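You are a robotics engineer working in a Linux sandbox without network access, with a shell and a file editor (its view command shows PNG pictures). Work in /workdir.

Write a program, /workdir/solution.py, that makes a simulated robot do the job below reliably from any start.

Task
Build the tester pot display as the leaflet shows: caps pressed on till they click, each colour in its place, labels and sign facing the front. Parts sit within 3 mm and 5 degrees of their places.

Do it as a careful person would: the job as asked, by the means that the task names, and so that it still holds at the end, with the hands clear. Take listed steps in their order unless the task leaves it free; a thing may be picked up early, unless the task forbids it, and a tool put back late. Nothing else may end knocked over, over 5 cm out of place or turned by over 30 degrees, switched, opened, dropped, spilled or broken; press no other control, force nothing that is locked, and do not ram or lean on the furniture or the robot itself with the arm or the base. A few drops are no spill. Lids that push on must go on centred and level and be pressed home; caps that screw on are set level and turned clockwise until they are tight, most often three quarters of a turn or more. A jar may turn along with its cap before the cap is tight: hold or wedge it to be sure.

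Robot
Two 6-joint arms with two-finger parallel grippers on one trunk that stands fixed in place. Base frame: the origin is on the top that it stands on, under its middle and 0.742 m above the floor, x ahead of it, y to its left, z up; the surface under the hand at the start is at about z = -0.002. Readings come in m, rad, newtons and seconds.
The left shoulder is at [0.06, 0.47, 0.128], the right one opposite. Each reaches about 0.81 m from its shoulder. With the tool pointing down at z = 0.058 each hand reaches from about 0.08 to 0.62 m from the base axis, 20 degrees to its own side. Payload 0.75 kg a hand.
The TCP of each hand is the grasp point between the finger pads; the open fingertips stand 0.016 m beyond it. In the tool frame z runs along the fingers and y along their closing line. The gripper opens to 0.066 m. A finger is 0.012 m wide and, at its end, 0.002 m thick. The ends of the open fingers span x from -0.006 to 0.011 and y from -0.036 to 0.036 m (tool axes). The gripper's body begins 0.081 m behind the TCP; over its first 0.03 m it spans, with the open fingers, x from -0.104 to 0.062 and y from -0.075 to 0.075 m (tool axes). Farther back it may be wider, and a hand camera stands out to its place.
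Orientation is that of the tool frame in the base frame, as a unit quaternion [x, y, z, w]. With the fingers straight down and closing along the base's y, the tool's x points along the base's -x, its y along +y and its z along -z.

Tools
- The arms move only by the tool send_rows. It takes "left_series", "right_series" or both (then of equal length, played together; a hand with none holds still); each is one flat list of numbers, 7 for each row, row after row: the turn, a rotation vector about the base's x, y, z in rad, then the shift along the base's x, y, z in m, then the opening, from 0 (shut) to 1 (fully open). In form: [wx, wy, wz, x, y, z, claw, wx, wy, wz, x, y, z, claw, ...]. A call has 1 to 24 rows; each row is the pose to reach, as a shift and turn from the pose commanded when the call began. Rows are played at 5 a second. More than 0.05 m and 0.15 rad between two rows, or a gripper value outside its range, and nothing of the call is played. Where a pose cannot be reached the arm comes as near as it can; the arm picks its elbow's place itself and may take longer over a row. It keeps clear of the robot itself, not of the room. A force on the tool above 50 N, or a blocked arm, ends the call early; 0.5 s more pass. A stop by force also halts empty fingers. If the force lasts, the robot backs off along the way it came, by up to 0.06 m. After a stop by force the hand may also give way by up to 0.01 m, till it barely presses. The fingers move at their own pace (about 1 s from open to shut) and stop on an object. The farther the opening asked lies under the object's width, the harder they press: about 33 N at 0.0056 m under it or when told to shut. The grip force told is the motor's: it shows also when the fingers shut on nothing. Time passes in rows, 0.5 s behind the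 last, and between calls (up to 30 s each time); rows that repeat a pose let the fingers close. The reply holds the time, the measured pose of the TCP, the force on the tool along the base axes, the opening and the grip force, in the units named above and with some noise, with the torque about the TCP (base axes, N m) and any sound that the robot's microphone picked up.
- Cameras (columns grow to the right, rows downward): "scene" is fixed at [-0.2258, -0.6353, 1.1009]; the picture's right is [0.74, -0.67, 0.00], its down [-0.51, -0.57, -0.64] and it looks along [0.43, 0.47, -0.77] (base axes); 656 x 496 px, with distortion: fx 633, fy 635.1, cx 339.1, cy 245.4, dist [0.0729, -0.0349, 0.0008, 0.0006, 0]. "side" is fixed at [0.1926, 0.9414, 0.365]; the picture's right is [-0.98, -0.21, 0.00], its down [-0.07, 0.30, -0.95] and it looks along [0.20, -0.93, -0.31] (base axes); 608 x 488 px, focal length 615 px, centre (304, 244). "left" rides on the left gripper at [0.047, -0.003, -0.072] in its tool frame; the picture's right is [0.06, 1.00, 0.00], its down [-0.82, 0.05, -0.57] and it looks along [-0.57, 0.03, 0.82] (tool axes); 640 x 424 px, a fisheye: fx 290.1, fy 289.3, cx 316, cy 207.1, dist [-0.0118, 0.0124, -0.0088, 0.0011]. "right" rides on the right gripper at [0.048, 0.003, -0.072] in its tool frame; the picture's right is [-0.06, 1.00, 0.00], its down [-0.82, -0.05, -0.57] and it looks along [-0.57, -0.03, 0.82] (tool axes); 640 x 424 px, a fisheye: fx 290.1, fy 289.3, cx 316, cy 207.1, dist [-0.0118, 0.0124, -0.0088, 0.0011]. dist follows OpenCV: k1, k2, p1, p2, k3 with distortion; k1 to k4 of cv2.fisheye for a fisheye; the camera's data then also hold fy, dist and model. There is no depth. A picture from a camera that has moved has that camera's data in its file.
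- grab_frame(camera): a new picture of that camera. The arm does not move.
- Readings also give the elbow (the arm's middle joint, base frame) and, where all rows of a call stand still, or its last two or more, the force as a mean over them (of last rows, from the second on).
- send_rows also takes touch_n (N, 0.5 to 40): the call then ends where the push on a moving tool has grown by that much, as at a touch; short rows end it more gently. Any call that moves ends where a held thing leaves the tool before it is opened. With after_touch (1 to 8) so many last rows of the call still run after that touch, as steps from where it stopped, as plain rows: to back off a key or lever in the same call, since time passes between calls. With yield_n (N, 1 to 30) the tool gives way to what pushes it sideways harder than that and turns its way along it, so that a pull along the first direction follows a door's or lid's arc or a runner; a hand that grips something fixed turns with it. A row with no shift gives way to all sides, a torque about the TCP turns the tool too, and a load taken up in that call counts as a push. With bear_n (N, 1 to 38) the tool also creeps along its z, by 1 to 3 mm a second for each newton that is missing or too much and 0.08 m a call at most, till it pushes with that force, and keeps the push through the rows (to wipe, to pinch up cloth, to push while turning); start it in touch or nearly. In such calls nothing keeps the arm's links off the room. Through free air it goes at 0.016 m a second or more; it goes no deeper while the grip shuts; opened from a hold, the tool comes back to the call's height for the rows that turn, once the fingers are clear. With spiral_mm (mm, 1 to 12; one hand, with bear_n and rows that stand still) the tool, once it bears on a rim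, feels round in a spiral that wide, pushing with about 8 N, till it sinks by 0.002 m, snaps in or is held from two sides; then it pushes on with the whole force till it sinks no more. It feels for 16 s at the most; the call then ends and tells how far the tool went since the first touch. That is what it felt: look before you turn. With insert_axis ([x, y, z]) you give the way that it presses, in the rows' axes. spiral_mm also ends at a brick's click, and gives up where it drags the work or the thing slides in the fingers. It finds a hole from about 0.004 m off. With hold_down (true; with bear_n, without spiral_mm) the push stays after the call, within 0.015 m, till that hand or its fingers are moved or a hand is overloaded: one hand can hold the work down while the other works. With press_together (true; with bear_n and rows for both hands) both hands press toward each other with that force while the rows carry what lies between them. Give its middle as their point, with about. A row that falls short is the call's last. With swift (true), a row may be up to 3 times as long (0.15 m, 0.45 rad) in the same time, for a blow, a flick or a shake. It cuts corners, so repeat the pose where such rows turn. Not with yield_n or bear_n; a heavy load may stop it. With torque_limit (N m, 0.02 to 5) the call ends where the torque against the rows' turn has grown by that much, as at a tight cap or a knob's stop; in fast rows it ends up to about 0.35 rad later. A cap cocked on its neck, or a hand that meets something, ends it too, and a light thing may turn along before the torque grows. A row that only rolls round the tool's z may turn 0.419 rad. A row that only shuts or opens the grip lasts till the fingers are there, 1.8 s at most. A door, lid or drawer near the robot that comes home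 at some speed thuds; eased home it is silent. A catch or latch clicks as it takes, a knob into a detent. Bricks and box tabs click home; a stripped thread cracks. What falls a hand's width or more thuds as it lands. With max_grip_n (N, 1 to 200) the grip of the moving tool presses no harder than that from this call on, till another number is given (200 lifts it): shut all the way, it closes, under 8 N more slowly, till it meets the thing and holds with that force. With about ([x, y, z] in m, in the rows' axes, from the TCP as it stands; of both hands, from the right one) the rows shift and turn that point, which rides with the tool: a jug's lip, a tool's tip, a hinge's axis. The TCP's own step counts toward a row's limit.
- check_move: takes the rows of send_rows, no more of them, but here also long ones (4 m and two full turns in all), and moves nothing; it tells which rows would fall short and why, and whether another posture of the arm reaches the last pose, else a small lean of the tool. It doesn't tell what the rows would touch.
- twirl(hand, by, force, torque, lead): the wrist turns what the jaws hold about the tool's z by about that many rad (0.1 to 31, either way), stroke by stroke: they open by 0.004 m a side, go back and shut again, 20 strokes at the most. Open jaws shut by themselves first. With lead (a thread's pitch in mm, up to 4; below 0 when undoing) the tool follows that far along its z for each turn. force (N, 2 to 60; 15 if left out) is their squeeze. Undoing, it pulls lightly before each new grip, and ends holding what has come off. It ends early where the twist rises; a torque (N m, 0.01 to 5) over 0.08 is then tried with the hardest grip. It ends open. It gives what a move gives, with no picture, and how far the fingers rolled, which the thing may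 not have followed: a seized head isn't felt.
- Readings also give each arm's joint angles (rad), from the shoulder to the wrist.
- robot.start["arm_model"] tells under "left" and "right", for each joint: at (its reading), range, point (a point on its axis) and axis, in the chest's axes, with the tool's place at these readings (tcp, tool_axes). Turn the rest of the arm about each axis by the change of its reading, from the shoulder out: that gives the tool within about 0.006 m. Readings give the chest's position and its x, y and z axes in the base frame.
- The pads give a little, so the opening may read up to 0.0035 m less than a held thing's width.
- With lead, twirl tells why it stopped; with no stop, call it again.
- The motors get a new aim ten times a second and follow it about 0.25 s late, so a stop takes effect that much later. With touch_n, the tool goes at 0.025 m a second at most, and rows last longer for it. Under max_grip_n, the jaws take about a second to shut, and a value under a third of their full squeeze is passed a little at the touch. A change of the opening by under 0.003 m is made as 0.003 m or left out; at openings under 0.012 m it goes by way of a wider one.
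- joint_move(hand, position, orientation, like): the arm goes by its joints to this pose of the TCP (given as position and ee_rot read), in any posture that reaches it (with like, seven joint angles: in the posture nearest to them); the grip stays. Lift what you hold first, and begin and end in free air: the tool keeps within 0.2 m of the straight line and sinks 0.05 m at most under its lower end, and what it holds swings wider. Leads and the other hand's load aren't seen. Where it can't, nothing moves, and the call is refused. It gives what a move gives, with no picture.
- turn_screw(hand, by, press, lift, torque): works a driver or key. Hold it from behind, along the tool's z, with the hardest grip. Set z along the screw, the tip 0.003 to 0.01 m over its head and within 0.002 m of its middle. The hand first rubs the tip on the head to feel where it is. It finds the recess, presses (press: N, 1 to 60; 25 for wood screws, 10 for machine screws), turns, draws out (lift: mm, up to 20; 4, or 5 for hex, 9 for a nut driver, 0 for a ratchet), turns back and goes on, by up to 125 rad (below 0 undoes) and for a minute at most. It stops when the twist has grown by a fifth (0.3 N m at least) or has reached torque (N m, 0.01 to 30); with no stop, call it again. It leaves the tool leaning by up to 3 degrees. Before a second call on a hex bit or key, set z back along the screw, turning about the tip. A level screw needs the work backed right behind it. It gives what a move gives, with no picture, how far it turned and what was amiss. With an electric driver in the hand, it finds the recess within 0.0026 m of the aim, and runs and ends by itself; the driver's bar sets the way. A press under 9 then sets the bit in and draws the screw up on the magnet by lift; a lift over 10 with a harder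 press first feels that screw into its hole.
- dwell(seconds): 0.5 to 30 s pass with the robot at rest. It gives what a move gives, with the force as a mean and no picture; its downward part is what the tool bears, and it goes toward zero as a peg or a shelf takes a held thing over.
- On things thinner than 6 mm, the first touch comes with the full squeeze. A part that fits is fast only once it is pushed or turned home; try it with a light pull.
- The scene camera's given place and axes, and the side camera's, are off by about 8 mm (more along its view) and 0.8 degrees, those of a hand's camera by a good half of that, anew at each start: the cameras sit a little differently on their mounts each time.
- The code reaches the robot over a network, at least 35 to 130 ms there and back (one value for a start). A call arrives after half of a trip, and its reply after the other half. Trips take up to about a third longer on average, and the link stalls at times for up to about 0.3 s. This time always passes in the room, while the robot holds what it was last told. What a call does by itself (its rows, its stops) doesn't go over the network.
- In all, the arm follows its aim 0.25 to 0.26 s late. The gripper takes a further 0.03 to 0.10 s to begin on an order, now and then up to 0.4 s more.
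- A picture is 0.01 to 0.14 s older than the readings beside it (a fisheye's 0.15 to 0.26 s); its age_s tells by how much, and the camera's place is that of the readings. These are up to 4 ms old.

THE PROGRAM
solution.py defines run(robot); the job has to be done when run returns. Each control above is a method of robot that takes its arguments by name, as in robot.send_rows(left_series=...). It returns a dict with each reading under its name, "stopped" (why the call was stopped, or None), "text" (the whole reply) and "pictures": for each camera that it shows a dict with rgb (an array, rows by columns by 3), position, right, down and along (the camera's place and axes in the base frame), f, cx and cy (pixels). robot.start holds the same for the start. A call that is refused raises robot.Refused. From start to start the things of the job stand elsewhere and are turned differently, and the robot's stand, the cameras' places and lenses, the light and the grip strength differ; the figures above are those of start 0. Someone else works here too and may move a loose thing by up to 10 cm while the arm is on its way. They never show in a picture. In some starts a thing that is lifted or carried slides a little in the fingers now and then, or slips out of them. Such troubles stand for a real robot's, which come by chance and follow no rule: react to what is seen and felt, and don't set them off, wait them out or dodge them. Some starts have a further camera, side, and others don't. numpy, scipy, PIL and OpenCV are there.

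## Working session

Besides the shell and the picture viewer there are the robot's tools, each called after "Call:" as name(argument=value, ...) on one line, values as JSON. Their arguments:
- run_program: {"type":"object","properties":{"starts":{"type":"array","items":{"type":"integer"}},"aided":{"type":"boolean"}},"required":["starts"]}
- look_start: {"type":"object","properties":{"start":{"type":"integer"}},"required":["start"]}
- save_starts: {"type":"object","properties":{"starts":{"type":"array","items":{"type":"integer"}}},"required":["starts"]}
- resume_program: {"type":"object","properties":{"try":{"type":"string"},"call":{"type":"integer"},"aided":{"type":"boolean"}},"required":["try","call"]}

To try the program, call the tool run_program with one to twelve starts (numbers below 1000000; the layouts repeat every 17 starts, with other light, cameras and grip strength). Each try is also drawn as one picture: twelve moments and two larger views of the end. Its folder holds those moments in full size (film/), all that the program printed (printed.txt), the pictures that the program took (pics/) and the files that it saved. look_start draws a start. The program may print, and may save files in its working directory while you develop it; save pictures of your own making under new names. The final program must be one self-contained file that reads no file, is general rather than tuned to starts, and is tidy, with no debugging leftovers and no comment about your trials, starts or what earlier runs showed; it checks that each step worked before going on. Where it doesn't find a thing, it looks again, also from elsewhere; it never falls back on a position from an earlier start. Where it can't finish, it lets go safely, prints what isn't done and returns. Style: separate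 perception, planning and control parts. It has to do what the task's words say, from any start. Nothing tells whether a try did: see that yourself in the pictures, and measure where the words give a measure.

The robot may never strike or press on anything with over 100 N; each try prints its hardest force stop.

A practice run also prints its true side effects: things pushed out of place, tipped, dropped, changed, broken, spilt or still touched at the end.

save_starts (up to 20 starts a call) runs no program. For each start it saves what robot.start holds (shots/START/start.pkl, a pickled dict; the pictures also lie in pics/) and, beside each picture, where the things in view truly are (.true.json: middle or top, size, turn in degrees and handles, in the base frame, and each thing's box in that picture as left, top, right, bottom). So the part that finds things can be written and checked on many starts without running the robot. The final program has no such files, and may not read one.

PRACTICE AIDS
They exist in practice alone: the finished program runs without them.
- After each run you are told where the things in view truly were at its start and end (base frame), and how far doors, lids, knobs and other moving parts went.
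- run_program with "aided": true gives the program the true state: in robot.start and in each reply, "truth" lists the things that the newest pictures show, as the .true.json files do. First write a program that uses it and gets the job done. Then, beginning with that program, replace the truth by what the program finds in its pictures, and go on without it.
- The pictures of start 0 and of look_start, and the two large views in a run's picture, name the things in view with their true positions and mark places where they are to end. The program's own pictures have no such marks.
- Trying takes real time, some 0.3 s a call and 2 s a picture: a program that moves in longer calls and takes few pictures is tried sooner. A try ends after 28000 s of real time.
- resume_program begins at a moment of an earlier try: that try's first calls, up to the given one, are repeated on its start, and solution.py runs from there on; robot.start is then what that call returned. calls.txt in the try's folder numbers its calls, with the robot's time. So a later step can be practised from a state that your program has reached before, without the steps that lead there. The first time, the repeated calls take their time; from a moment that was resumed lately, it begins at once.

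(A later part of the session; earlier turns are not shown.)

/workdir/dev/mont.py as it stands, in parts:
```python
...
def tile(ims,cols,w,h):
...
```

View /workdir/view/scene_0.png

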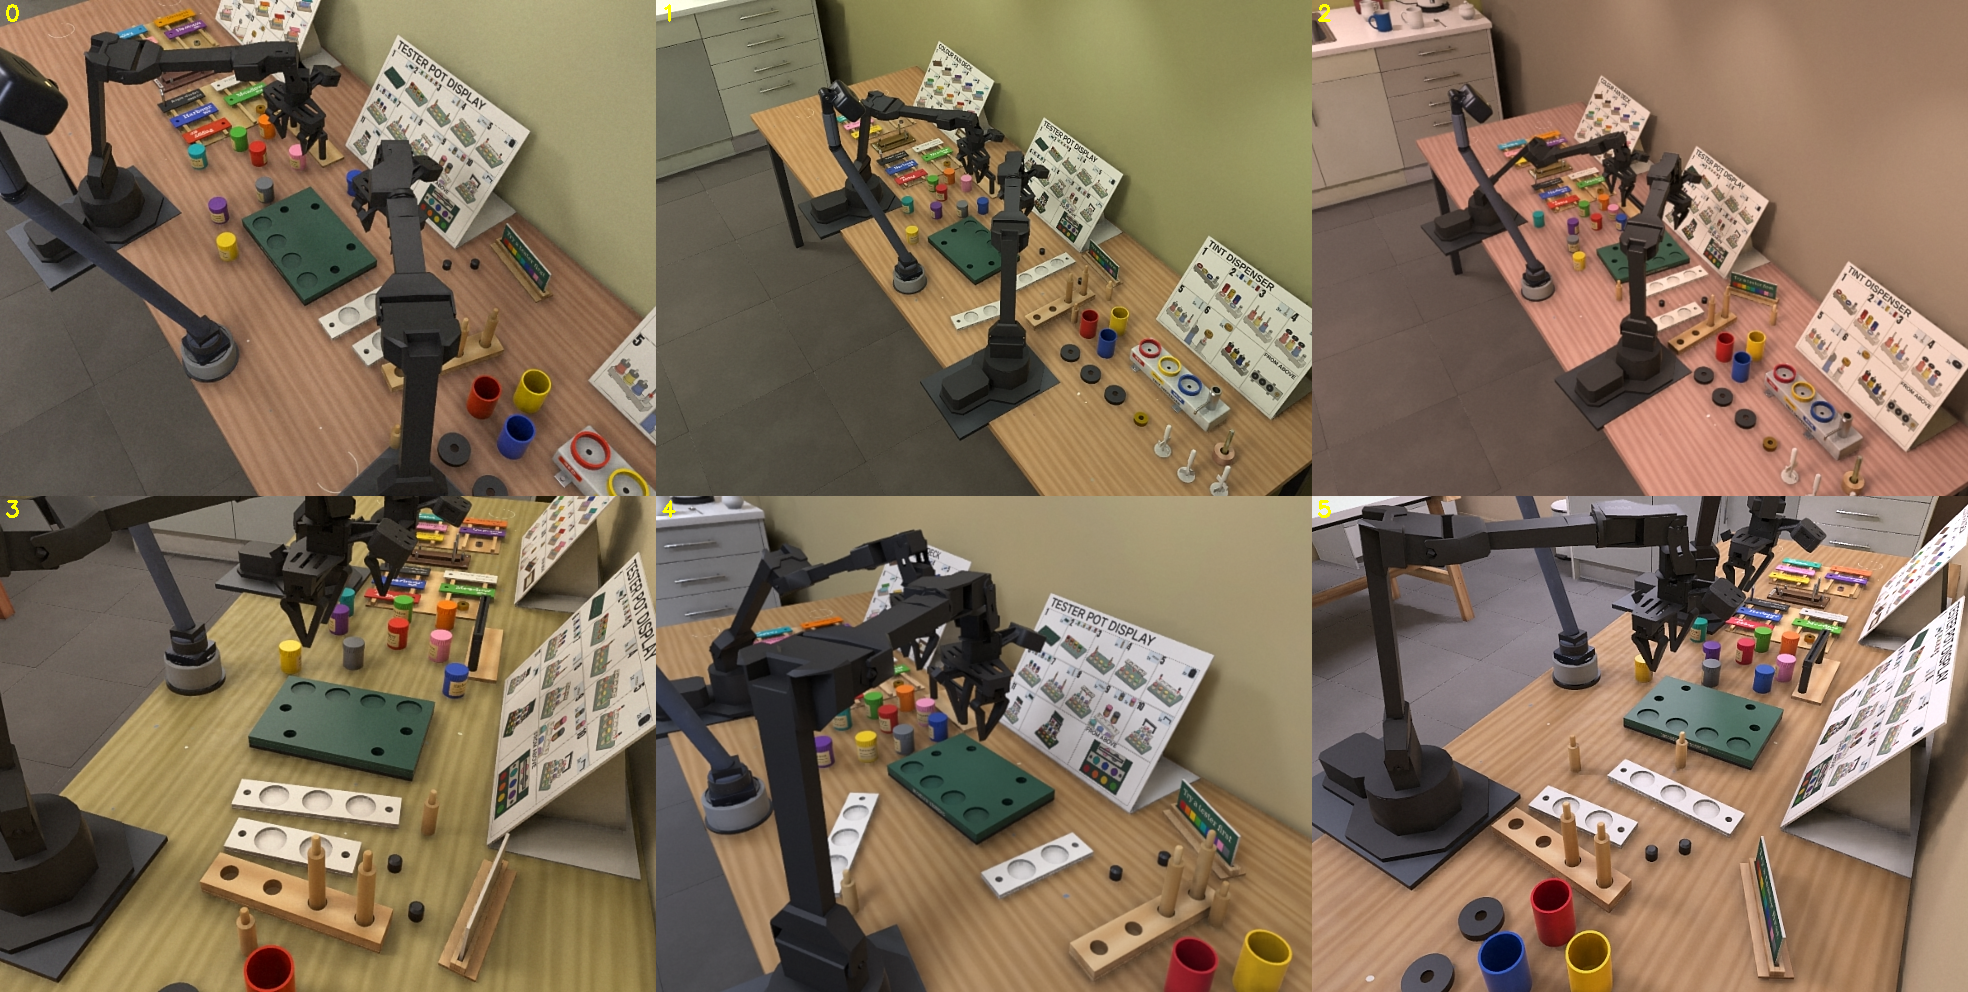

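View /workdir/view/scene_1.png

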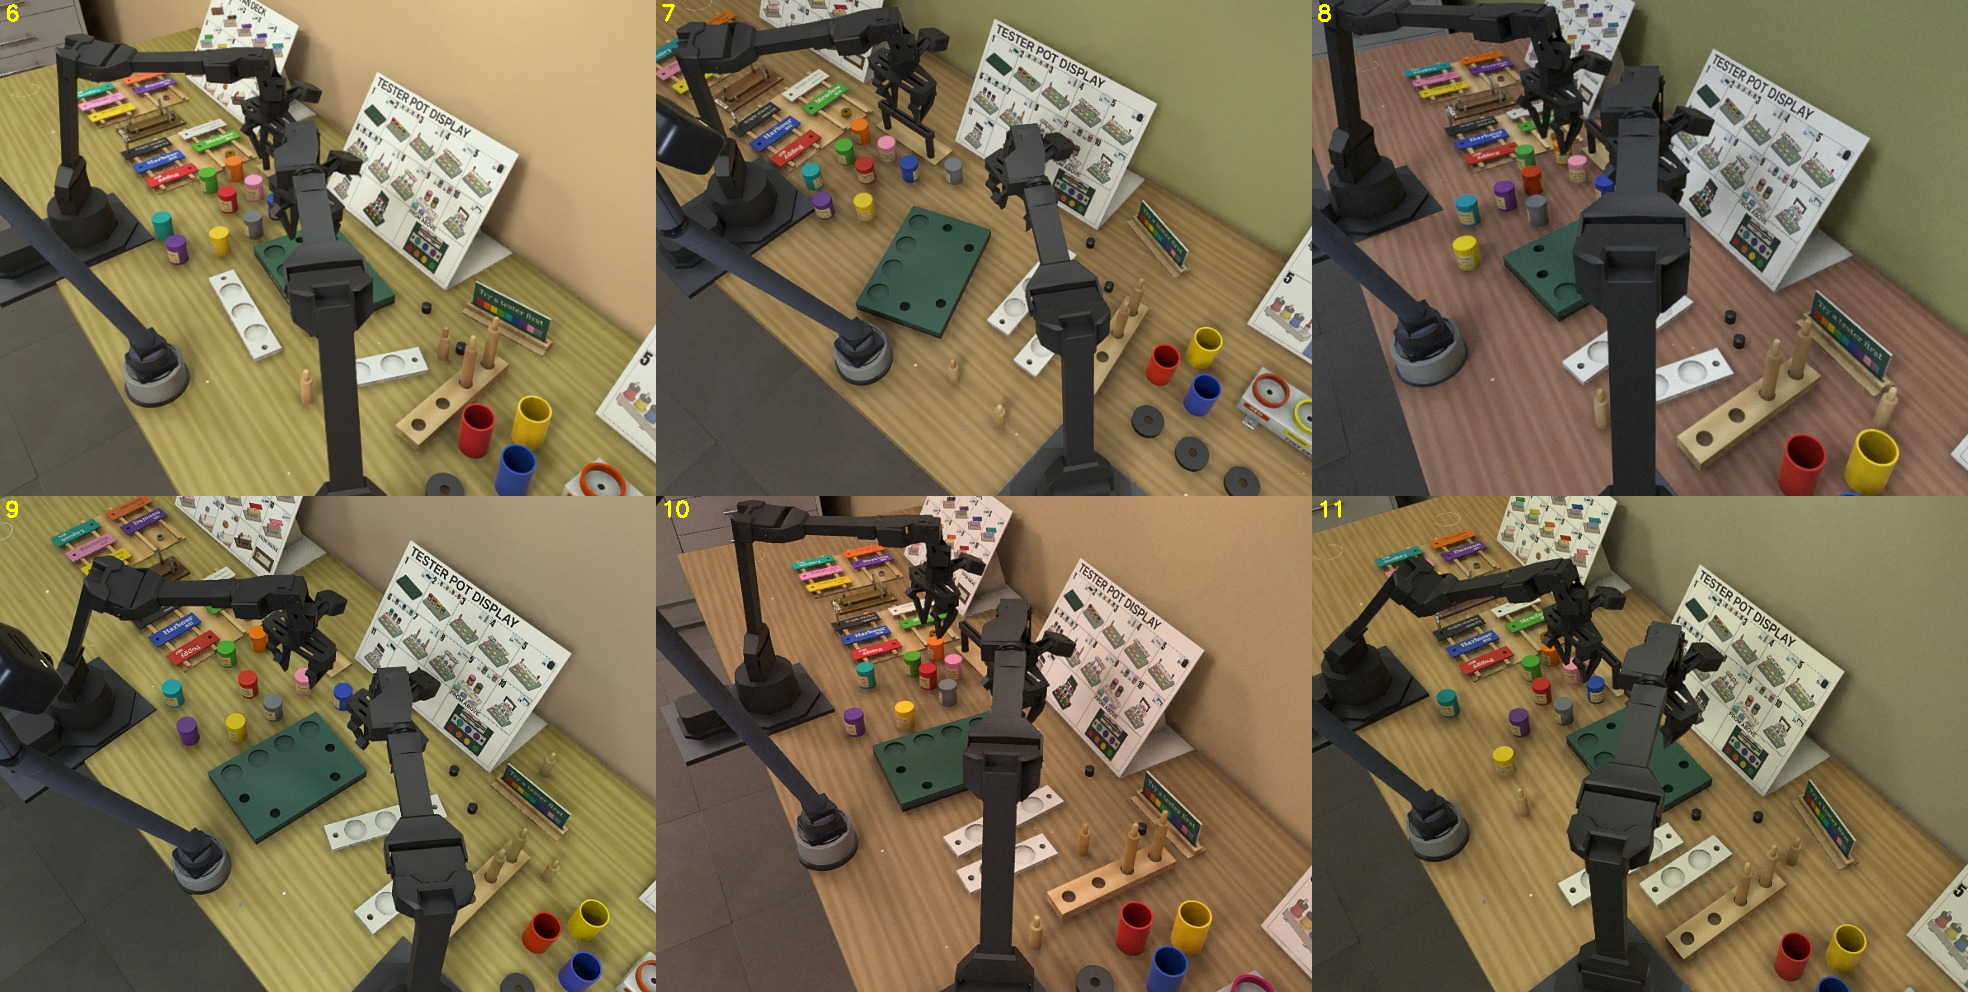

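View /workdir/view/scene_2.png

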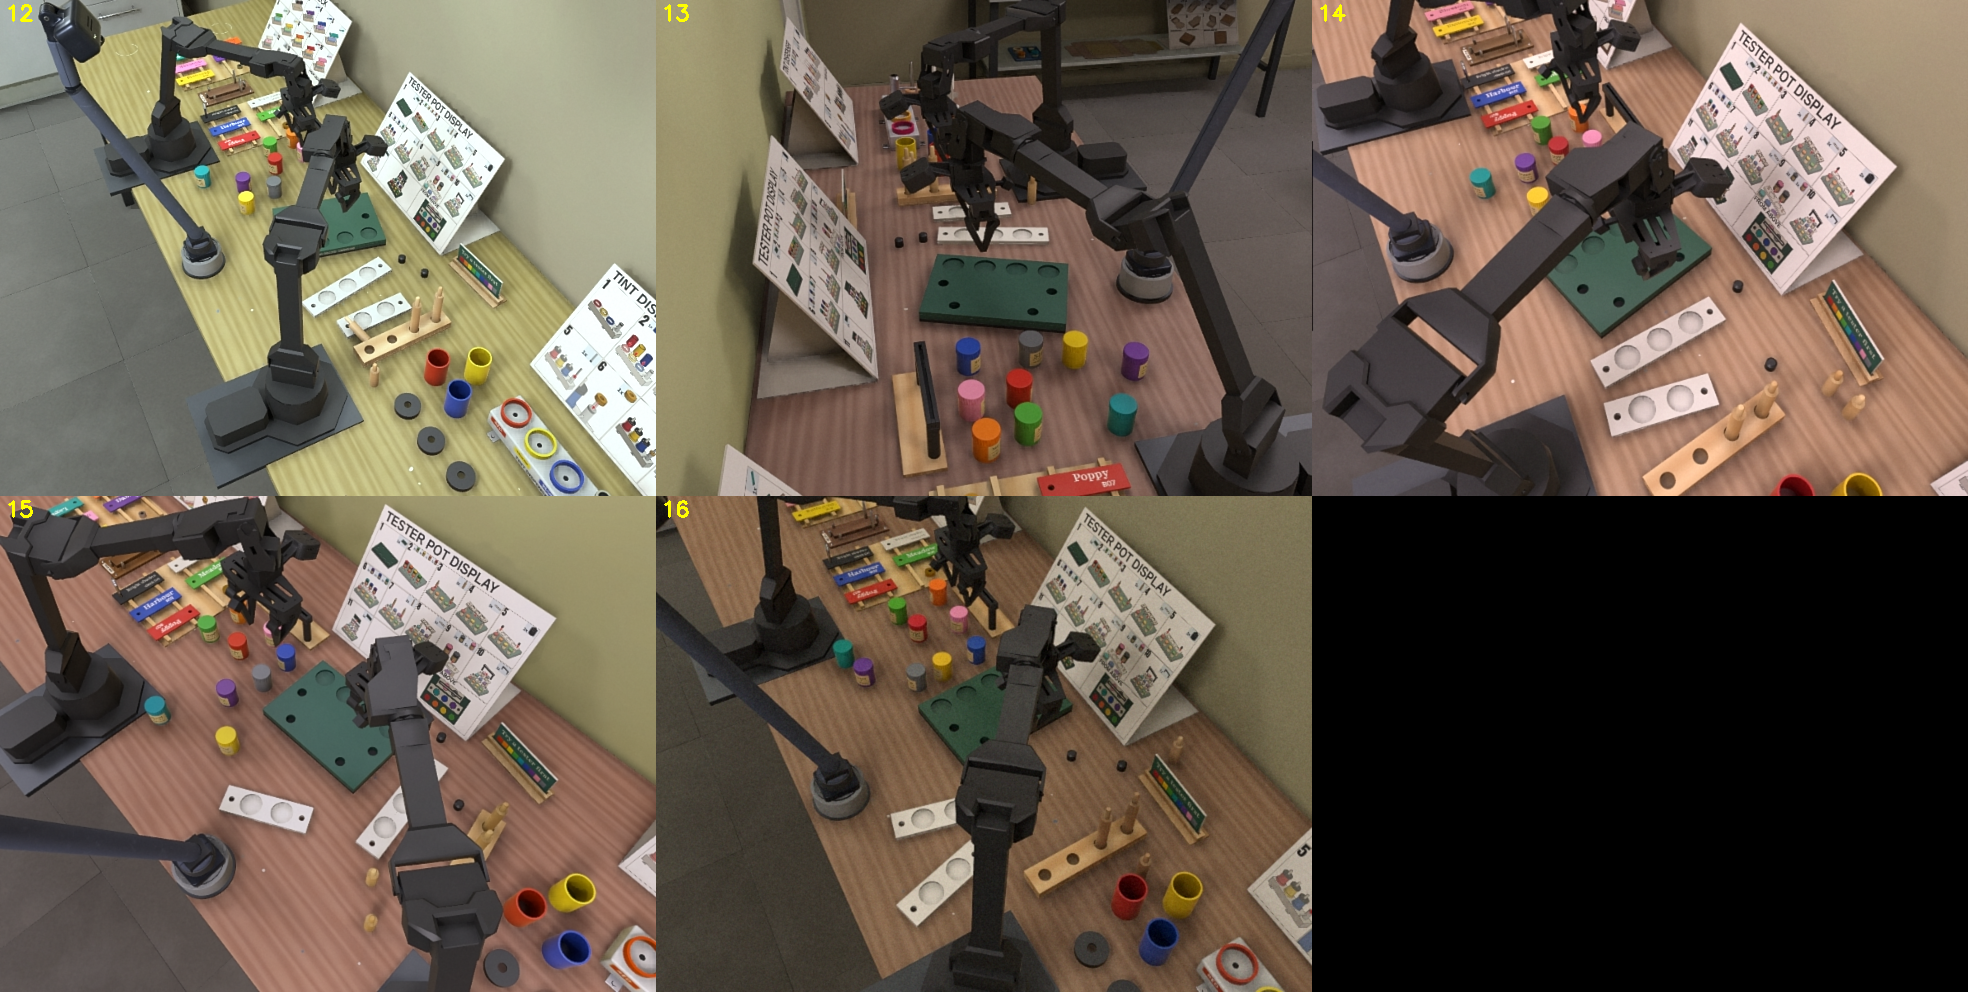

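```bash
cd /workdir; grep -v "tester pot" view/list.txt | cut -c1-110 | tail -n +151 | grep -v "cam right\|cam left"
```

```text
     short post [0.2, -0.374, 0.029] [0.02, 0.02, 0.077] -16.0 0 [-0.009, 0.068] {}
     short post [0.382, -0.268, 0.029] [0.02, 0.02, 0.077] -161.0 0 [-0.009, 0.068] {}
     short shelf [0.253, -0.216, -0.004] [0.178, 0.054, 0.01] -4.0 0 [-0.009, 0.001] {}
     sign arch [0.536, 0.33, 0.039] [0.17, 0.019, 0.08] -92.0 0 [-0.001, 0.079] {}
==== start 11 L [0.3542, 0.0245, 0.2129] R [0.3438, -0.2389, 0.2574]
  cam scene (496, 656, 3) [-0.188 -0.814  1.1  ] [ 0.43  0.52 -0.74] 676.9 radial [ 0.0729 -0.0349  0.0008  0.
  cam side (488, 608, 3) [-0.573 -1.372  0.782] [ 0.57  0.73 -0.38] 670.4 None None
     display base [0.405, -0.1, 0.004] [0.27, 0.186, 0.026] -95.0 0 [-0.009, 0.017] {}
     header sign [0.577, -0.462, 0.031] [0.152, 0.004, 0.07] -107.0 0 [-0.004, 0.066] {}
     long post [0.338, -0.471, 0.062] [0.02, 0.02, 0.132] -93.0 0 [-0.004, 0.128] {}
     long post [0.397, -0.474, 0.062] [0.02, 0.02, 0.132] -93.0 0 [-0.004, 0.128] {}
     long shelf [0.229, -0.272, -0.004] [0.242, 0.054, 0.01] -6.0 0 [-0.009, 0.001] {}
     short post [0.153, -0.056, 0.029] [0.02, 0.02, 0.077] 91.0 0 [-0.009, 0.068] {}
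     short post [0.477, -0.468, 0.029] [0.02, 0.02, 0.077] 144.0 0 [-0.009, 0.068] {}
     short shelf [0.312, -0.358, -0.004] [0.178, 0.054, 0.01] -3.0 0 [-0.009, 0.001] {}
     sign arch [0.518, 0.181, 0.039] [0.17, 0.019, 0.08] -94.0 0 [-0.001, 0.079] {}
==== start 12 L [0.3314, 0.1243, 0.2134] R [0.3037, -0.1825, 0.2513]
  cam scene (496, 656, 3) [-0.196 -1.202  1.307] [ 0.3   0.62 -0.73] 676.9 radial [ 0.0729 -0.0349  0.0008  0.
  cam side (488, 608, 3) [ 0.08  -0.948  0.378] [ 0.37  0.86 -0.34] 650.7 None None
     display base [0.337, -0.035, 0.008] [0.27, 0.186, 0.026] -12.0 0 [-0.005, 0.021] {}
     header sign [0.595, -0.362, 0.035] [0.152, 0.004, 0.07] -83.0 0 [0.0, 0.07] {}
     long post [0.374, -0.43, 0.066] [0.02, 0.02, 0.132] -87.0 0 [0.0, 0.132] {}
     long post [0.434, -0.428, 0.066] [0.02, 0.02, 0.132] -87.0 0 [0.0, 0.132] {}
     long shelf [0.298, -0.236, 0.0] [0.242, 0.054, 0.01] -168.0 0 [-0.005, 0.005] {}
     short post [0.229, -0.508, 0.034] [0.02, 0.02, 0.077] -146.0 0 [-0.005, 0.072] {}
     short post [0.254, -0.372, 0.016] [0.02, 0.02, 0.077] -116.0 71 [-0.008, 0.041] {}
     short shelf [0.315, -0.345, 0.0] [0.178, 0.054, 0.01] 3.0 0 [-0.005, 0.005] {}
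     sign arch [0.463, 0.249, 0.043] [0.17, 0.019, 0.08] -87.0 0 [0.003, 0.083] {}
==== start 13 L [0.3486, 0.0643, 0.2105] R [0.361, -0.211, 0.2116]
  cam scene (496, 656, 3) [0.525 0.995 0.823] [-0.18 -0.81 -0.57] 676.9 radial [ 0.0729 -0.0349  0.0008  0.000
  cam side (488, 608, 3) [-0.334  0.53   0.436] [ 0.69 -0.61 -0.38] 616.5 None None
     display base [0.294, -0.026, 0.005] [0.27, 0.186, 0.026] -19.0 0 [-0.008, 0.018] {}
     header sign [0.57, -0.397, 0.032] [0.152, 0.004, 0.07] -91.0 0 [-0.003, 0.067] {}
     long post [0.361, -0.425, 0.063] [0.02, 0.02, 0.132] -92.0 0 [-0.003, 0.129] {}
     long post [0.421, -0.427, 0.063] [0.02, 0.02, 0.132] -92.0 0 [-0.003, 0.129] {}
     long shelf [0.259, -0.23, -0.003] [0.242, 0.054, 0.01] -12.0 0 [-0.008, 0.002] {}
     short post [0.138, -0.356, 0.03] [0.02, 0.02, 0.077] -108.0 0 [-0.008, 0.069] {}
     short post [0.401, -0.524, 0.03] [0.02, 0.02, 0.077] 30.0 0 [-0.008, 0.069] {}
     short shelf [0.287, -0.336, -0.003] [0.178, 0.054, 0.01] -4.0 0 [-0.008, 0.002] {}
     sign arch [0.466, 0.251, 0.04] [0.17, 0.019, 0.08] -90.0 0 [0.0, 0.08] {}
==== start 14 L [0.3507, 0.0516, 0.2121] R [0.3247, -0.3138, 0.2529]
  cam scene (496, 656, 3) [ 0.171 -0.728  0.895] [ 0.22  0.52 -0.82] 551.7 radial [ 0.0729 -0.0349  0.0008  0.
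  cam side (488, 608, 3) [-0.311  0.384  0.491] [ 0.76 -0.49 -0.43] 623.2 None None
     display base [0.354, -0.161, 0.007] [0.27, 0.186, 0.026] -161.0 0 [-0.006, 0.02] {}
     header sign [0.648, -0.45, 0.034] [0.152, 0.004, 0.07] -94.0 0 [-0.001, 0.069] {}
     long post [0.387, -0.525, 0.065] [0.02, 0.02, 0.132] -78.0 0 [-0.001, 0.131] {}
     long post [0.446, -0.513, 0.065] [0.02, 0.02, 0.132] -78.0 0 [-0.001, 0.131] {}
     long shelf [0.348, -0.334, -0.001] [0.242, 0.054, 0.01] -172.0 0 [-0.006, 0.004] {}
     short post [0.569, -0.519, 0.032] [0.02, 0.02, 0.077] 19.0 0 [-0.006, 0.071] {}
     short post [0.577, -0.564, 0.032] [0.02, 0.02, 0.077] 139.0 0 [-0.006, 0.071] {}
     short shelf [0.307, -0.439, -0.001] [0.178, 0.054, 0.01] -6.0 0 [-0.006, 0.004] {}
     sign arch [0.473, 0.164, 0.042] [0.17, 0.019, 0.08] -84.0 0 [0.002, 0.082] {}
==== start 15 L [0.3217, 0.1493, 0.2776] R [0.3389, -0.1018, 0.2134]
  cam scene (496, 656, 3) [-0.016 -0.35   0.944] [ 0.33  0.34 -0.88] 501.7 radial [ 0.0729 -0.0349  0.0008  0.
  cam side (488, 608, 3) [-0.566 -0.785  0.528] [ 0.71  0.62 -0.32] 670.4 None None
     display base [0.391, 0.046, 0.008] [0.27, 0.186, 0.026] 91.0 0 [-0.005, 0.021] {}
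     header sign [0.585, -0.287, 0.035] [0.152, 0.004, 0.07] -101.0 0 [0.0, 0.07] {}
     long post [0.37, -0.335, 0.066] [0.02, 0.02, 0.132] -80.0 0 [0.0, 0.132] {}
     long post [0.429, -0.324, 0.066] [0.02, 0.02, 0.132] -80.0 0 [0.0, 0.132] {}
     long shelf [0.356, -0.177, 0.0] [0.242, 0.054, 0.01] 6.0 0 [-0.005, 0.005] {}
     short post [0.141, -0.285, 0.033] [0.02, 0.02, 0.077] -140.0 0 [-0.005, 0.072] {}
     short post [0.2, -0.234, 0.033] [0.02, 0.02, 0.077] -160.0 0 [-0.005, 0.072] {}
     short shelf [0.155, 0.007, 0.0] [0.178, 0.054, 0.01] -61.0 0 [-0.005, 0.005] {}
     sign arch [0.511, 0.336, 0.043] [0.17, 0.019, 0.08] -92.0 0 [0.003, 0.083] {}
==== start 16 L [0.3711, 0.1941, 0.2178] R [0.3236, -0.1434, 0.218]
  cam scene (496, 656, 3) [-0.098 -0.783  1.104] [ 0.3   0.55 -0.78] 676.9 radial [ 0.0729 -0.0349  0.0008  0.
  cam side (488, 608, 3) [0.126 0.902 0.379] [ 0.27 -0.91 -0.3 ] 661.1 None None
     display base [0.364, 0.039, 0.012] [0.27, 0.186, 0.026] -174.0 0 [-0.001, 0.025] {}
     header sign [0.543, -0.331, 0.039] [0.152, 0.004, 0.07] -93.0 0 [0.004, 0.074] {}
     long post [0.368, -0.34, 0.07] [0.02, 0.02, 0.132] -89.0 0 [0.004, 0.136] {}
     long post [0.428, -0.339, 0.07] [0.02, 0.02, 0.132] -89.0 0 [0.004, 0.136] {}
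     long shelf [0.176, -0.143, 0.004] [0.242, 0.054, 0.01] 167.0 0 [-0.001, 0.009] {}
     short post [0.401, -0.419, 0.037] [0.02, 0.02, 0.077] 166.0 0 [-0.001, 0.076] {}
     short post [0.611, -0.248, 0.037] [0.02, 0.02, 0.077] -21.0 0 [-0.001, 0.076] {}
     short shelf [0.092, -0.263, 0.004] [0.178, 0.054, 0.01] -164.0 0 [-0.001, 0.009] {}
     sign arch [0.482, 0.338, 0.047] [0.17, 0.019, 0.08] -89.0 0 [0.007, 0.087] {}
```

```bash
cd /workdir; cat > dev/crop.py <<'E'
import sys, cv2
f,x0,y0,x1,y1,s,out=sys.argv[1:8]
im=cv2.imread(f)[int(y0):int(y1),int(x0):int(x1)]
if len(sys.argv)>8: im=cv2.rotate(im,cv2.ROTATE_180)
cv2.imwrite(out,cv2.resize(im,None,fx=float(s),fy=float(s),interpolation=cv2.INTER_CUBIC))
E
python3 dev/crop.py shots/14/pics/000_scene.png 340 10 600 310 4 view/a.png; grep "tester pot" view/list.txt | awk '{print $1,$4,$5,$10}' | sort | awk '{a[$1]=a[$1]" "$2$3$4} END{for(k in a)print k,a[k]}'
```

```text
orange  [0.371,0.371,-112.0 [0.375,0.456,-109.0 [0.379,0.399,-114.0 [0.389,0.331,-119.0 [0.39,0.231,-107.0 [0.391,0.245,-127.0 [0.396,0.366,-113.0 [0.397,0.34,-120.0 [0.419,0.42,-131.0 [0.43,0.455,-123.0 [0.44,0.43,-111.0 [0.446,0.269,-121.0 [0.45,0.284,-101.0 [0.453,0.339,-148.0 [0.463,0.37,-22.0 [0.467,0.424,-114.0 [0.49,0.446,-126.0
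purple  [0.112,0.22,-115.0 [0.16,0.259,-61.0 [0.167,0.097,-38.0 [0.172,0.25,113.0 [0.172,0.339,-61.0 [0.179,0.271,-84.0 [0.18,0.269,-86.0 [0.189,0.269,-67.0 [0.191,0.214,90.0 [0.226,0.288,-66.0 [0.233,0.222,-78.0 [0.237,0.246,-111.0 [0.24,0.127,-39.0 [0.267,0.205,47.0 [0.268,0.262,-98.0 [0.269,0.137,-96.0 [0.278,0.293,-97.0
red  [0.295,0.279,-60.0 [0.302,0.352,-46.0 [0.303,0.253,-75.0 [0.303,0.326,-68.0 [0.318,0.243,-68.0 [0.319,0.148,-55.0 [0.321,0.255,-41.0 [0.322,0.329,-56.0 [0.325,0.167,-75.0 [0.346,0.254,-81.0 [0.349,0.309,92.0 [0.351,0.178,-94.0 [0.354,0.356,-73.0 [0.361,0.188,-71.0 [0.369,0.346,-85.0 [0.394,0.332,-85.0 [0.41,0.379,64.0
yellow  [0.102,0.173,3.0 [0.133,0.081,131.0 [0.14,0.172,-58.0 [0.153,0.096,119.0 [0.17,0.134,-91.0 [0.174,0.02,-85.0 [0.177,0.186,-88.0 [0.186,0.062,-49.0 [0.194,0.169,-78.0 [0.203,0.174,-54.0 [0.231,0.271,-71.0 [0.239,0.026,-86.0 [0.25,0.183,-103.0 [0.251,0.076,-15.0 [0.265,0.237,-119.0 [0.282,0.232,-69.0 [0.316,0.192,-96.0
teal  [0.096,0.29,-71.0 [0.136,0.33,-53.0 [0.143,0.334,-172.0 [0.146,0.12,-73.0 [0.147,0.321,-21.0 [0.166,0.33,-81.0 [0.175,0.347,-77.0 [0.176,0.325,-56.0 [0.18,0.287,-63.0 [0.192,0.321,143.0 [0.193,0.361,157.0 [0.196,0.293,-62.0 [0.207,0.425,32.0 [0.213,0.352,-80.0 [0.236,0.226,-47.0 [0.274,0.416,-79.0 [0.293,0.471,-67.0
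green  [0.302,0.224,-101.0 [0.304,0.358,-15.0 [0.304,0.392,-86.0 [0.305,0.359,-83.0 [0.306,0.406,-104.0 [0.307,0.431,-103.0 [0.316,0.243,-110.0 [0.317,0.329,-87.0 [0.322,0.314,-101.0 [0.352,0.434,-9.0 [0.356,0.451,-116.0 [0.362,0.277,-93.0 [0.372,0.356,-85.0 [0.381,0.396,-100.0 [0.386,0.266,-104.0 [0.388,0.397,-111.0 [0.407,0.455,-134.0
blue  [0.375,0.282,45.0 [0.381,0.184,-120.0 [0.384,0.154,-113.0 [0.39,0.178,-162.0 [0.395,0.138,-132.0 [0.406,0.2,-115.0 [0.409,0.085,-117.0 [0.422,0.12,-104.0 [0.425,0.03,-160.0 [0.425,0.244,-121.0 [0.428,0.265,-15.0 [0.454,0.184,-123.0 [0.459,0.115,-11.0 [0.464,0.126,49.0 [0.47,0.079,-134.0 [0.492,0.174,-115.0 [0.518,0.142,-165.0
```

View /workdir/view/a.png

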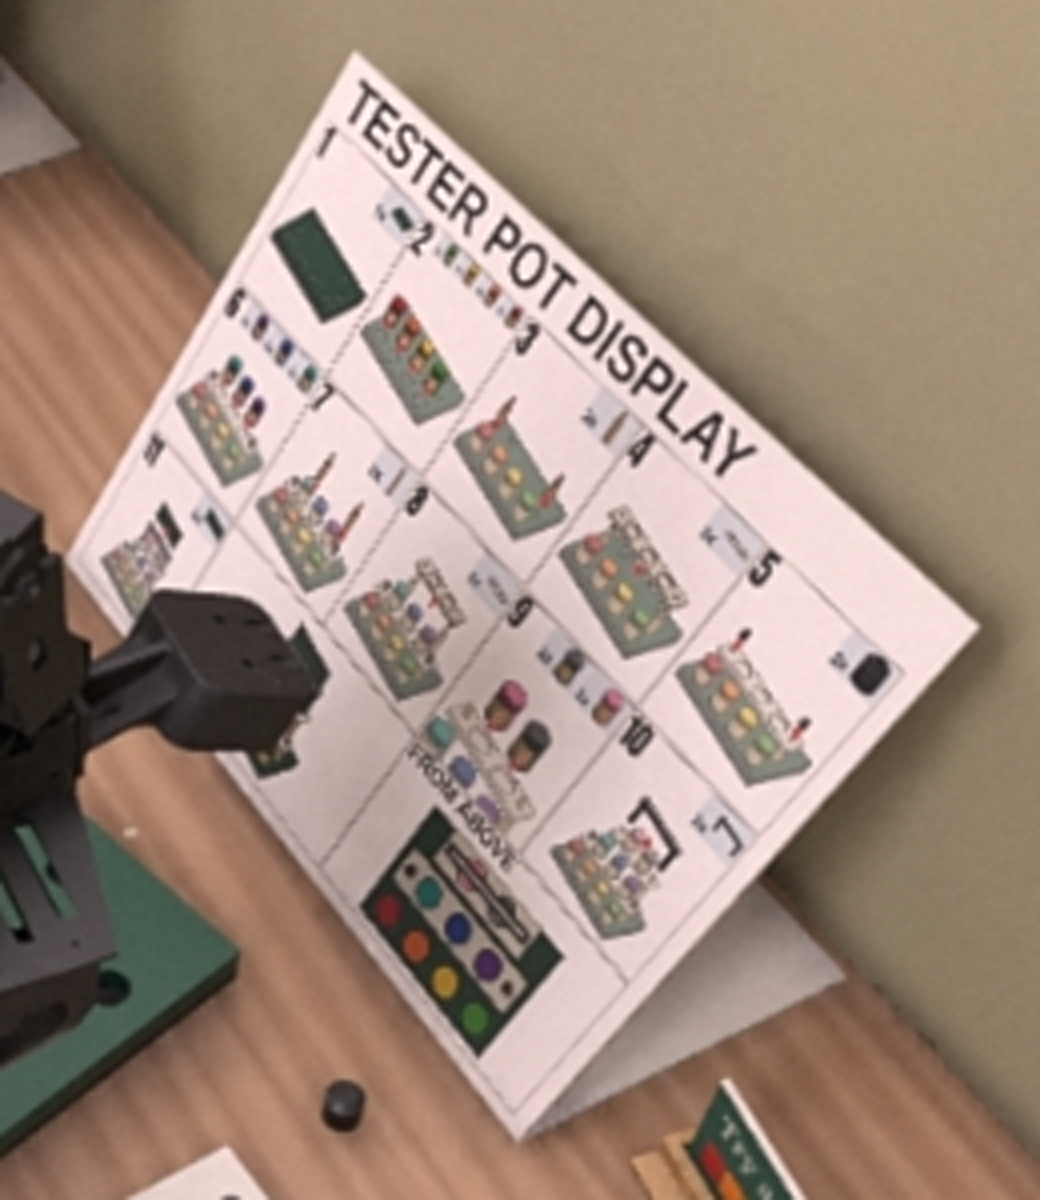

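```bash
cd /workdir; cat > solution.py <<'E'
import numpy as np, time, os, cv2
from scipy.spatial.transform import Rotation as Rot
def run(robot):
    print(os.getcwd(), os.listdir('.'), os.path.exists('/workdir/dev'), os.cpu_count())
    print(dir(robot))
    s=robot.start
    cmd={h:[np.array(s[h+'_position']),Rot.from_quat(s[h+'_ee_rot'])] for h in('left','right')}
    def go(h,p,R,g=1.0):
        p0,R0=cmd[h]; dp=np.array(p)-p0; w=(R*R0.inv()).as_rotvec()
        n=int(max(np.linalg.norm(dp)/0.04,np.linalg.norm(w)/0.13))+1
        rows=[]
        for i in range(1,n+1): rows+=list(w*i/n)+list(dp*i/n)+[g]
        c=robot.check_move(**{h+'_series':rows}); print('CHECK',c)
        t=time.time()
        r=robot.send_rows(**{h+'_series':rows})
        print('GO',h,p,time.time()-t,r.keys(),list(r['pictures'].keys()));print(r['text'])
        cmd[h]=[np.array(p),R]
        return r
    down=Rot.from_quat([0,1,0,0])
    def pitched(a): return Rot.from_rotvec([0,-a,0])*down
    go('left',[0.33,0.35,0.25],down)
    for p,a in(([0.47,0.0,0.25],0.3),([0.53,0.1,0.22],0.4),([0.53,-0.05,0.22],0.4),([0.50,0.1,0.15],0.3),([0.50,-0.03,0.15],0.3),([0.48,0.03,0.10],0.3)):
        go('right',p,pitched(a))
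        r=robot.dwell(seconds=0.5); print(r['text'])
        t=time.time();r=robot.grab_frame(camera='right'); print(time.time()-t,r.keys(),r['text'])
    r=robot.grab_frame(camera='scene')
E
```

```text
(no output)
```

Call:
run_program(starts=[0], aided=true)

```text
start 0: the program ran to its end; ended at 17 s after 27 calls; force stops 0; side effects: none; picture: runs/003_start0/film.png
truly, at the start (base frame, m): display base middle [0.322, 0.086, 0.011], turned -98.0 degrees; short post middle [0.143, -0.366, 0.036], turned 31.0 degrees; short post middle [0.473, -0.057, 0.036], turned 98.0 degrees; long post middle [0.355, -0.324, 0.069], turned -112.0 degrees; long post middle [0.411, -0.346, 0.069], turned -112.0 degrees; long shelf middle [0.324, -0.128, 0.003], turned 170.0 degrees; short shelf middle [0.303, -0.21, 0.003], turned -8.0 degrees; sign arch middle [0.545, 0.35, 0.046], turned -100.0 degrees; header sign middle [0.621, -0.274, 0.038], turned -107.0 degrees; red tester pot middle [0.41, 0.379, 0.024], turned 64.0 degrees; orange tester pot middle [0.49, 0.446, 0.024], turned -126.0 degrees; yellow tester pot middle [0.177, 0.186, 0.024], turned -88.0 degrees; green tester pot middle [0.407, 0.455, 0.024], turned -134.0 degrees; teal tester pot middle [0.293, 0.471, 0.024], turned -67.0 degrees; blue tester pot middle [0.518, 0.142, 0.024], turned -165.0 degrees; purple tester pot middle [0.226, 0.288, 0.024], turned -66.0 degrees
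truly, at the end (base frame, m): display base middle [0.322, 0.086, 0.011], turned -98.0 degrees; short post middle [0.143, -0.366, 0.036], turned 31.0 degrees; short post middle [0.473, -0.057, 0.036], turned 98.0 degrees; long post middle [0.355, -0.324, 0.069], turned -112.0 degrees; long post middle [0.411, -0.346, 0.069], turned -112.0 degrees; long shelf middle [0.324, -0.128, 0.003], turned 170.0 degrees; short shelf middle [0.303, -0.21, 0.003], turned -8.0 degrees; sign arch middle [0.545, 0.35, 0.046], turned -100.0 degrees; header sign middle [0.621, -0.274, 0.038], turned -107.0 degrees; red tester pot middle [0.41, 0.379, 0.024], turned 64.0 degrees; orange tester pot middle [0.49, 0.446, 0.024], turned -126.0 degrees; yellow tester pot middle [0.177, 0.186, 0.024], turned -88.0 degrees; green tester pot middle [0.407, 0.455, 0.024], turned -134.0 degrees; teal tester pot middle [0.293, 0.471, 0.024], turned -67.0 degrees; blue tester pot middle [0.518, 0.142, 0.024], turned -165.0 degrees; purple tester pot middle [0.226, 0.288, 0.024], turned -66.0 degrees
e': 'blue tester pot', 'centre': [0.518, 0.142, 0.024], 'size': [0.041, 0.041, 0.052], 'yaw': -165.0, 'tilt': 0, 'foot_top_z': [-0.002, 0.05]}, {'name': 'purple tester pot', 'centre': [0.226, 0.288, 0.024], 'size': [0.041, 0.041, 0.052], 'yaw': -66.0, 'tilt': 0, 'foot_top_z': [-0.002, 0.05]}], 'pictures': {}}
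GO right [0.48, 0.03, 0.1] 0.6548628807067871 dict_keys(['stopped', 'text', 'clock', 'left_position', 'left_ee_rot', 'left_contact_force', 'left_torque', 'left_finger_gap', 'left_finger_force', 'left_joint angles', 'left_elbow', 'right_position', 'right_ee_rot', 'right_contact_force', 'right_torque', 'right_finger_gap', 'right_finger_force', 'right_joint angles', 'right_elbow', "right joints allow a turn about the tool's z of", 'chest position', 'chest axes', 'truth', 'pictures']) []
clock: 15.6
left_position: [0.3315, 0.3452, 0.2496]
left_ee_rot: [-0.002, 1.0, 0.0, -0.003]
left_contact_force: [5.2, -3.1, 1.1]
left_torque: [-0.05, -0.13, 0.01]
left_finger_gap: 0.0661
left_finger_force: 0.1
left_joint angles: [0.429, -0.195, 0.0, 1.716, 0.003, 1.627, 0.431]
left_elbow: [0.0599, 0.4701, 0.4339]
right_position: [0.3594, -0.1262, 0.1201]
right_ee_rot: [-0.002, 0.999, -0.001, 0.038]
right_contact_force: [-3.3, -5.2, -0.7]
right_torque: [-0.12, 0.14, -0.04]
right_finger_gap: 0.0661
right_finger_force: 0.1
right_joint angles: [0.88, 0.337, 0.0, 1.478, -0.061, 1.281, 0.894]
right_elbow: [0.1591, -0.3501, 0.3921]
right joints allow a turn about the tool's z of: [2.094, -3.84]
chest position: [-0.0001, 0.0001, 0.1279]
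chest axes: [[1.0, 0.0, 0.0], [0.0, 1.0, 0.0], [0.0, 0.0, 1.0]]
clock: 16.6
left_position: [0.3315, 0.3452, 0.2496]
left_ee_rot: [-0.002, 1.0, 0.0, -0.003]
left_contact_force: [5.6, -2.8, 2.3]
left_mean force: [4.99, -2.86, 2.32]
left_torque: [-0.08, -0.14, 0.0]
left_finger_gap: 0.0661
left_finger_force: 0.1
left_joint angles: [0.429, -0.195, 0.0, 1.716, 0.003, 1.627, 0.431]
left_elbow: [0.0599, 0.4701, 0.4339]
right_position: [0.3597, -0.1255, 0.1197]
right_ee_rot: [-0.002, 0.999, -0.001, 0.038]
right_contact_force: [-3.7, -5.0, 0.0]
right_mean force: [-3.54, -4.6, -0.44]
right_torque: [-0.1, 0.11, -0.05]
right_finger_gap: 0.0661
right_finger_force: 0.1
right_joint angles: [0.881, 0.339, 0.0, 1.477, -0.063, 1.279, 0.894]
right_elbow: [0.159, -0.3502, 0.391]
chest position: [-0.0001, 0.0001, 0.1279]
chest axes: [[1.0, 0.0, 0.0], [0.0, 1.0, 0.0], [0.0, 0.0, 1.0]]
0.8219492435455322 dict_keys(['stopped', 'text', 'taken', 'truth', 'pictures']) taken
```

```bash
cd /workdir; ls -R runs/003_start0; cat runs/003_start0/calls.txt | cut -c1-250; grep -v "^left_\|^chest" runs/003_start0/printed.txt | cut -c1-420 | head -70
```

```text
runs/003_start0:
calls.txt
film
film.png
pics
printed.txt
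solution.py

runs/003_start0/film:
00_0s.png
01_0s.png
02_5s.png
03_5s.png
04_11s.png
05_11s.png
06_17s.png
07_17s.png
08_17s.png
09_17s.png
10_17s.png
11_17s.png

runs/003_start0/pics:
000_left.json
000_left.png
000_right.json
000_right.png
000_scene.json
000_scene.png
000_side.json
000_side.png
006_right.json
006_right.png
011_right.json
011_right.png
015_right.json
015_right.png
020_right.json
020_right.png
024_right.json
024_right.png
029_right.json
029_right.png
030_scene.json
030_scene.png
1 0.1 s check_move
2 1.6 s send_rows
3 1.7 s check_move
4 3.3 s send_rows
5 4.3 s dwell
6 4.4 s grab_frame
7 4.4 s check_move
8 5.3 s send_rows
9 6.3 s dwell
10 6.4 s grab_frame
11 6.5 s check_move
12 8.0 s send_rows
13 9.1 s dwell
14 9.1 s grab_frame
15 9.2 s check_move
16 10.7 s send_rows
17 11.8 s dwell
18 11.8 s grab_frame
19 11.9 s check_move
20 13.3 s send_rows
21 14.3 s dwell
22 14.4 s grab_frame
23 14.4 s check_move
24 15.6 s send_rows
25 16.6 s dwell
26 16.7 s grab_frame
27 16.7 s grab_frame
/workdir/runs/003_start0 ['.link', 'solution.py', 'printed.txt', 'pics'] True 2
['Refused', '__class__', '__copy__', '__deepcopy__', '__delattr__', '__dict__', '__dir__', '__doc__', '__eq__', '__firstlineno__', '__format__', '__ge__', '__getattr__', '__getattribute__', '__getstate__', '__gt__', '__hash__', '__init__', '__init_subclass__', '__le__', '__lt__', '__module__', '__ne__', '__new__', '__reduce__', '__reduce_ex__', '__repr__', '__setattr__', '__sizeof__', '__static_attributes__', '__str_
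CHECK {'stopped': None, 'text': 'every row is in reach', 'every row is in reach': '', 'truth': [{'name': 'display base', 'centre': [0.322, 0.086, 0.011], 'size': [0.27, 0.186, 0.026], 'yaw': -98.0, 'tilt': 0, 'foot_top_z': [-0.002, 0.024]}, {'name': 'short post', 'centre': [0.143, -0.366, 0.036], 'size': [0.02, 0.02, 0.077], 'yaw': 31.0, 'tilt': 0, 'foot_top_z': [-0.002, 0.075]}, {'name': 'short post', 'centre': [0.4
GO left [0.33, 0.35, 0.25] 0.8550310134887695 dict_keys(['stopped', 'text', 'clock', 'left_position', 'left_ee_rot', 'left_contact_force', 'left_torque', 'left_finger_gap', 'left_finger_force', 'left_joint angles', 'left_elbow', 'right_position', 'right_ee_rot', 'right_contact_force', 'right_torque', 'right_finger_gap', 'right_finger_force', 'right_joint angles', 'right_elbow', "left joints allow a turn about the too
clock: 1.6
right_position: [0.3297, -0.1291, 0.216]
right_ee_rot: [0.0, 1.0, -0.005, -0.004]
right_contact_force: [-3.0, -3.1, -2.6]
right_torque: [0.17, -0.11, 0.0]
right_finger_gap: 0.0661
right_finger_force: 0.0
right_joint angles: [0.901, 0.272, 0.0, 1.25, 0.002, 1.635, 0.899]
right_elbow: [0.1459, -0.3619, 0.401]
left joints allow a turn about the tool's z of: [3.491, -2.618]
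CHECK {'stopped': None, 'text': 'right hand would fall short: row 3, 4, 5 (row 3: the arm is stretched; short by 0.005 m and 0.0 rad; no clear posture reaches the last pose from here; it does with the tool turned by [0.349, -0.367, 0.105] rad about the base axes)', 'right hand would fall short': 'row 3, 4, 5 (row 3: the arm is stretched; short by 0.005 m and 0.0 rad; no clear posture reaches the last pose from here; 
GO right [0.47, 0.0, 0.25] 0.8572731018066406 dict_keys(['stopped', 'text', 'clock', 'left_position', 'left_ee_rot', 'left_contact_force', 'left_torque', 'left_finger_gap', 'left_finger_force', 'left_joint angles', 'left_elbow', 'right_position', 'right_ee_rot', 'right_contact_force', 'right_torque', 'right_finger_gap', 'right_finger_force', 'right_joint angles', 'right_elbow', 'right hand out of reach, approached as
clock: 3.3
right_position: [0.4138, -0.0559, 0.238]
right_ee_rot: [0.002, 0.996, 0.002, 0.089]
right_contact_force: [-2.9, -4.4, -1.4]
right_torque: [0.15, -0.08, 0.03]
right_finger_gap: 0.0661
right_finger_force: 0.0
right_joint angles: [0.915, 0.806, 0.0, 0.271, -0.148, 1.95, 0.853]
right_elbow: [0.2171, -0.2659, 0.2931]
right hand out of reach, approached as far as the arm can: row 4 (row 4: the arm is stretched; short by 0.041 m and 0.07 rad)
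right joints allow a turn about the tool's z of: [2.094, -3.84]
clock: 4.3
right_position: [0.4139, -0.0559, 0.238]
right_ee_rot: [0.002, 0.996, 0.002, 0.089]
right_contact_force: [-2.3, -4.9, -2.6]
right_mean force: [-2.74, -4.12, -1.63]
right_torque: [0.12, -0.09, 0.06]
right_finger_gap: 0.0661
right_finger_force: 0.1
right_joint angles: [0.915, 0.808, 0.0, 0.271, -0.148, 1.95, 0.853]
right_elbow: [0.2169, -0.2659, 0.292]
0.7353558540344238 dict_keys(['stopped', 'text', 'taken', 'truth', 'pictures']) taken
CHECK {'stopped': None, 'text': 'right hand would fall short: row 1, 2, 3, 4 (row 1: the arm is stretched; short by 0.03 m and 0.017 rad; no clear posture reaches the last pose from here)', 'right hand would fall short': 'row 1, 2, 3, 4 (row 1: the arm is stretched; short by 0.03 m and 0.017 rad; no clear posture reaches the last pose from here)', 'truth': [{'name': 'display base', 'centre': [0.322, 0.086, 0.011], 's
GO right [0.53, 0.1, 0.22] 0.4652440547943115 dict_keys(['stopped', 'text', 'clock', 'left_position', 'left_ee_rot', 'left_contact_force', 'left_torque', 'left_finger_gap', 'left_finger_force', 'left_joint angles', 'left_elbow', 'right_position', 'right_ee_rot', 'right_contact_force', 'right_torque', 'right_finger_gap', 'right_finger_force', 'right_joint angles', 'right_elbow', 'right hand out of reach, approached as
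clock: 5.3
right_position: [0.414, -0.0543, 0.2363]
right_ee_rot: [0.002, 0.996, 0.002, 0.089]
right_contact_force: [-1.4, -2.5, -0.2]
right_torque: [0.14, -0.11, 0.0]
right_finger_gap: 0.0661
right_finger_force: 0.1
right_joint angles: [0.916, 0.827, 0.0, 0.236, -0.15, 1.962, 0.852]
right_elbow: [0.2189, -0.2629, 0.287]
right hand out of reach, approached as far as the arm can: row 1 (row 1: the arm is stretched; short by 0.03 m and 0.017 rad)
right joints allow a turn about the tool's z of: [2.094, -3.84]
clock: 6.3
right_position: [0.414, -0.0542, 0.2363]
right_ee_rot: [0.002, 0.996, 0.002, 0.089]
right_contact_force: [-0.8, -2.8, -0.5]
right_mean force: [-1.33, -2.38, -0.4]
right_torque: [0.12, -0.08, 0.02]
right_finger_gap: 0.0661
right_finger_force: 0.1
right_joint angles: [0.916, 0.831, 0.0, 0.23, -0.15, 1.965, 0.852]
right_elbow: [0.219, -0.2619, 0.286]
0.5953567028045654 dict_keys(['stopped', 'text', 'taken', 'truth', 'pictures']) taken
CHECK {'stopped': None, 'text': 'every row is in reach', 'every row is in reach': '', 'truth': [{'name': 'display base', 'centre': [0.322, 0.086, 0.011], 'size': [0.27, 0.186, 0.026], 'yaw': -98.0, 'tilt': 0, 'foot_top_z': [-0.002, 0.024]}, {'name': 'short post', 'centre': [0.143, -0.366, 0.036], 'size': [0.02, 0.02, 0.077], 'yaw': 31.0, 'tilt': 0, 'foot_top_z': [-0.002, 0.075]}, {'name': 'short post', 'centre': [0.4
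GO right [0.53, -0.05, 0.22] 0.8528649806976318 dict_keys(['stopped', 'text', 'clock', 'left_position', 'left_ee_rot', 'left_contact_force', 'left_torque', 'left_finger_gap', 'left_finger_force', 'left_joint angles', 'left_elbow', 'right_position', 'right_ee_rot', 'right_contact_force', 'right_torque', 'right_finger_gap', 'right_finger_force', 'right_joint angles', 'right_elbow', "right joints allow a turn about the 
clock: 8.0
right_position: [0.4152, -0.1998, 0.2284]
right_ee_rot: [-0.002, 0.997, -0.009, 0.08]
right_contact_force: [6.4, 5.3, 2.6]
right_torque: [-0.08, 0.07, -0.03]
right_finger_gap: 0.0661
```

```bash
cd /workdir; cat > dev/tile.py <<'E'
import sys, cv2, numpy as np, os
# usage: tile.py out cols scale [rot] files...
out,cols,s=sys.argv[1],int(sys.argv[2]),float(sys.argv[3]); fs=sys.argv[4:]
rot=fs[0]=='rot'
if rot: fs=fs[1:]
ims=[]
for f in fs:
    im=cv2.imread(f)
    if rot and ('left' in f or 'right' in f): im=cv2.rotate(im,cv2.ROTATE_180)
    im=cv2.resize(im,None,fx=s,fy=s,interpolation=cv2.INTER_CUBIC if s>1 else cv2.INTER_AREA)
    cv2.putText(im,os.path.basename(f)[:-4],(4,16),0,0.5,(0,255,255),1); ims.append(im)
h=max(i.shape[0] for i in ims); w=max(i.shape[1] for i in ims)
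M=np.zeros((h*((len(ims)+cols-1)//cols),w*cols,3),np.uint8)
for k,i in enumerate(ims): M[k//cols*h:k//cols*h+i.shape[0],k%cols*w:k%cols*w+i.shape[1]]=i
cv2.imwrite(out,M)
E
python3 dev/tile.py view/a.png 3 1 rot runs/003_start0/pics/0[0-2][1-9]_right.png runs/003_start0/pics/020_right.png
```

```text
(no output)
```

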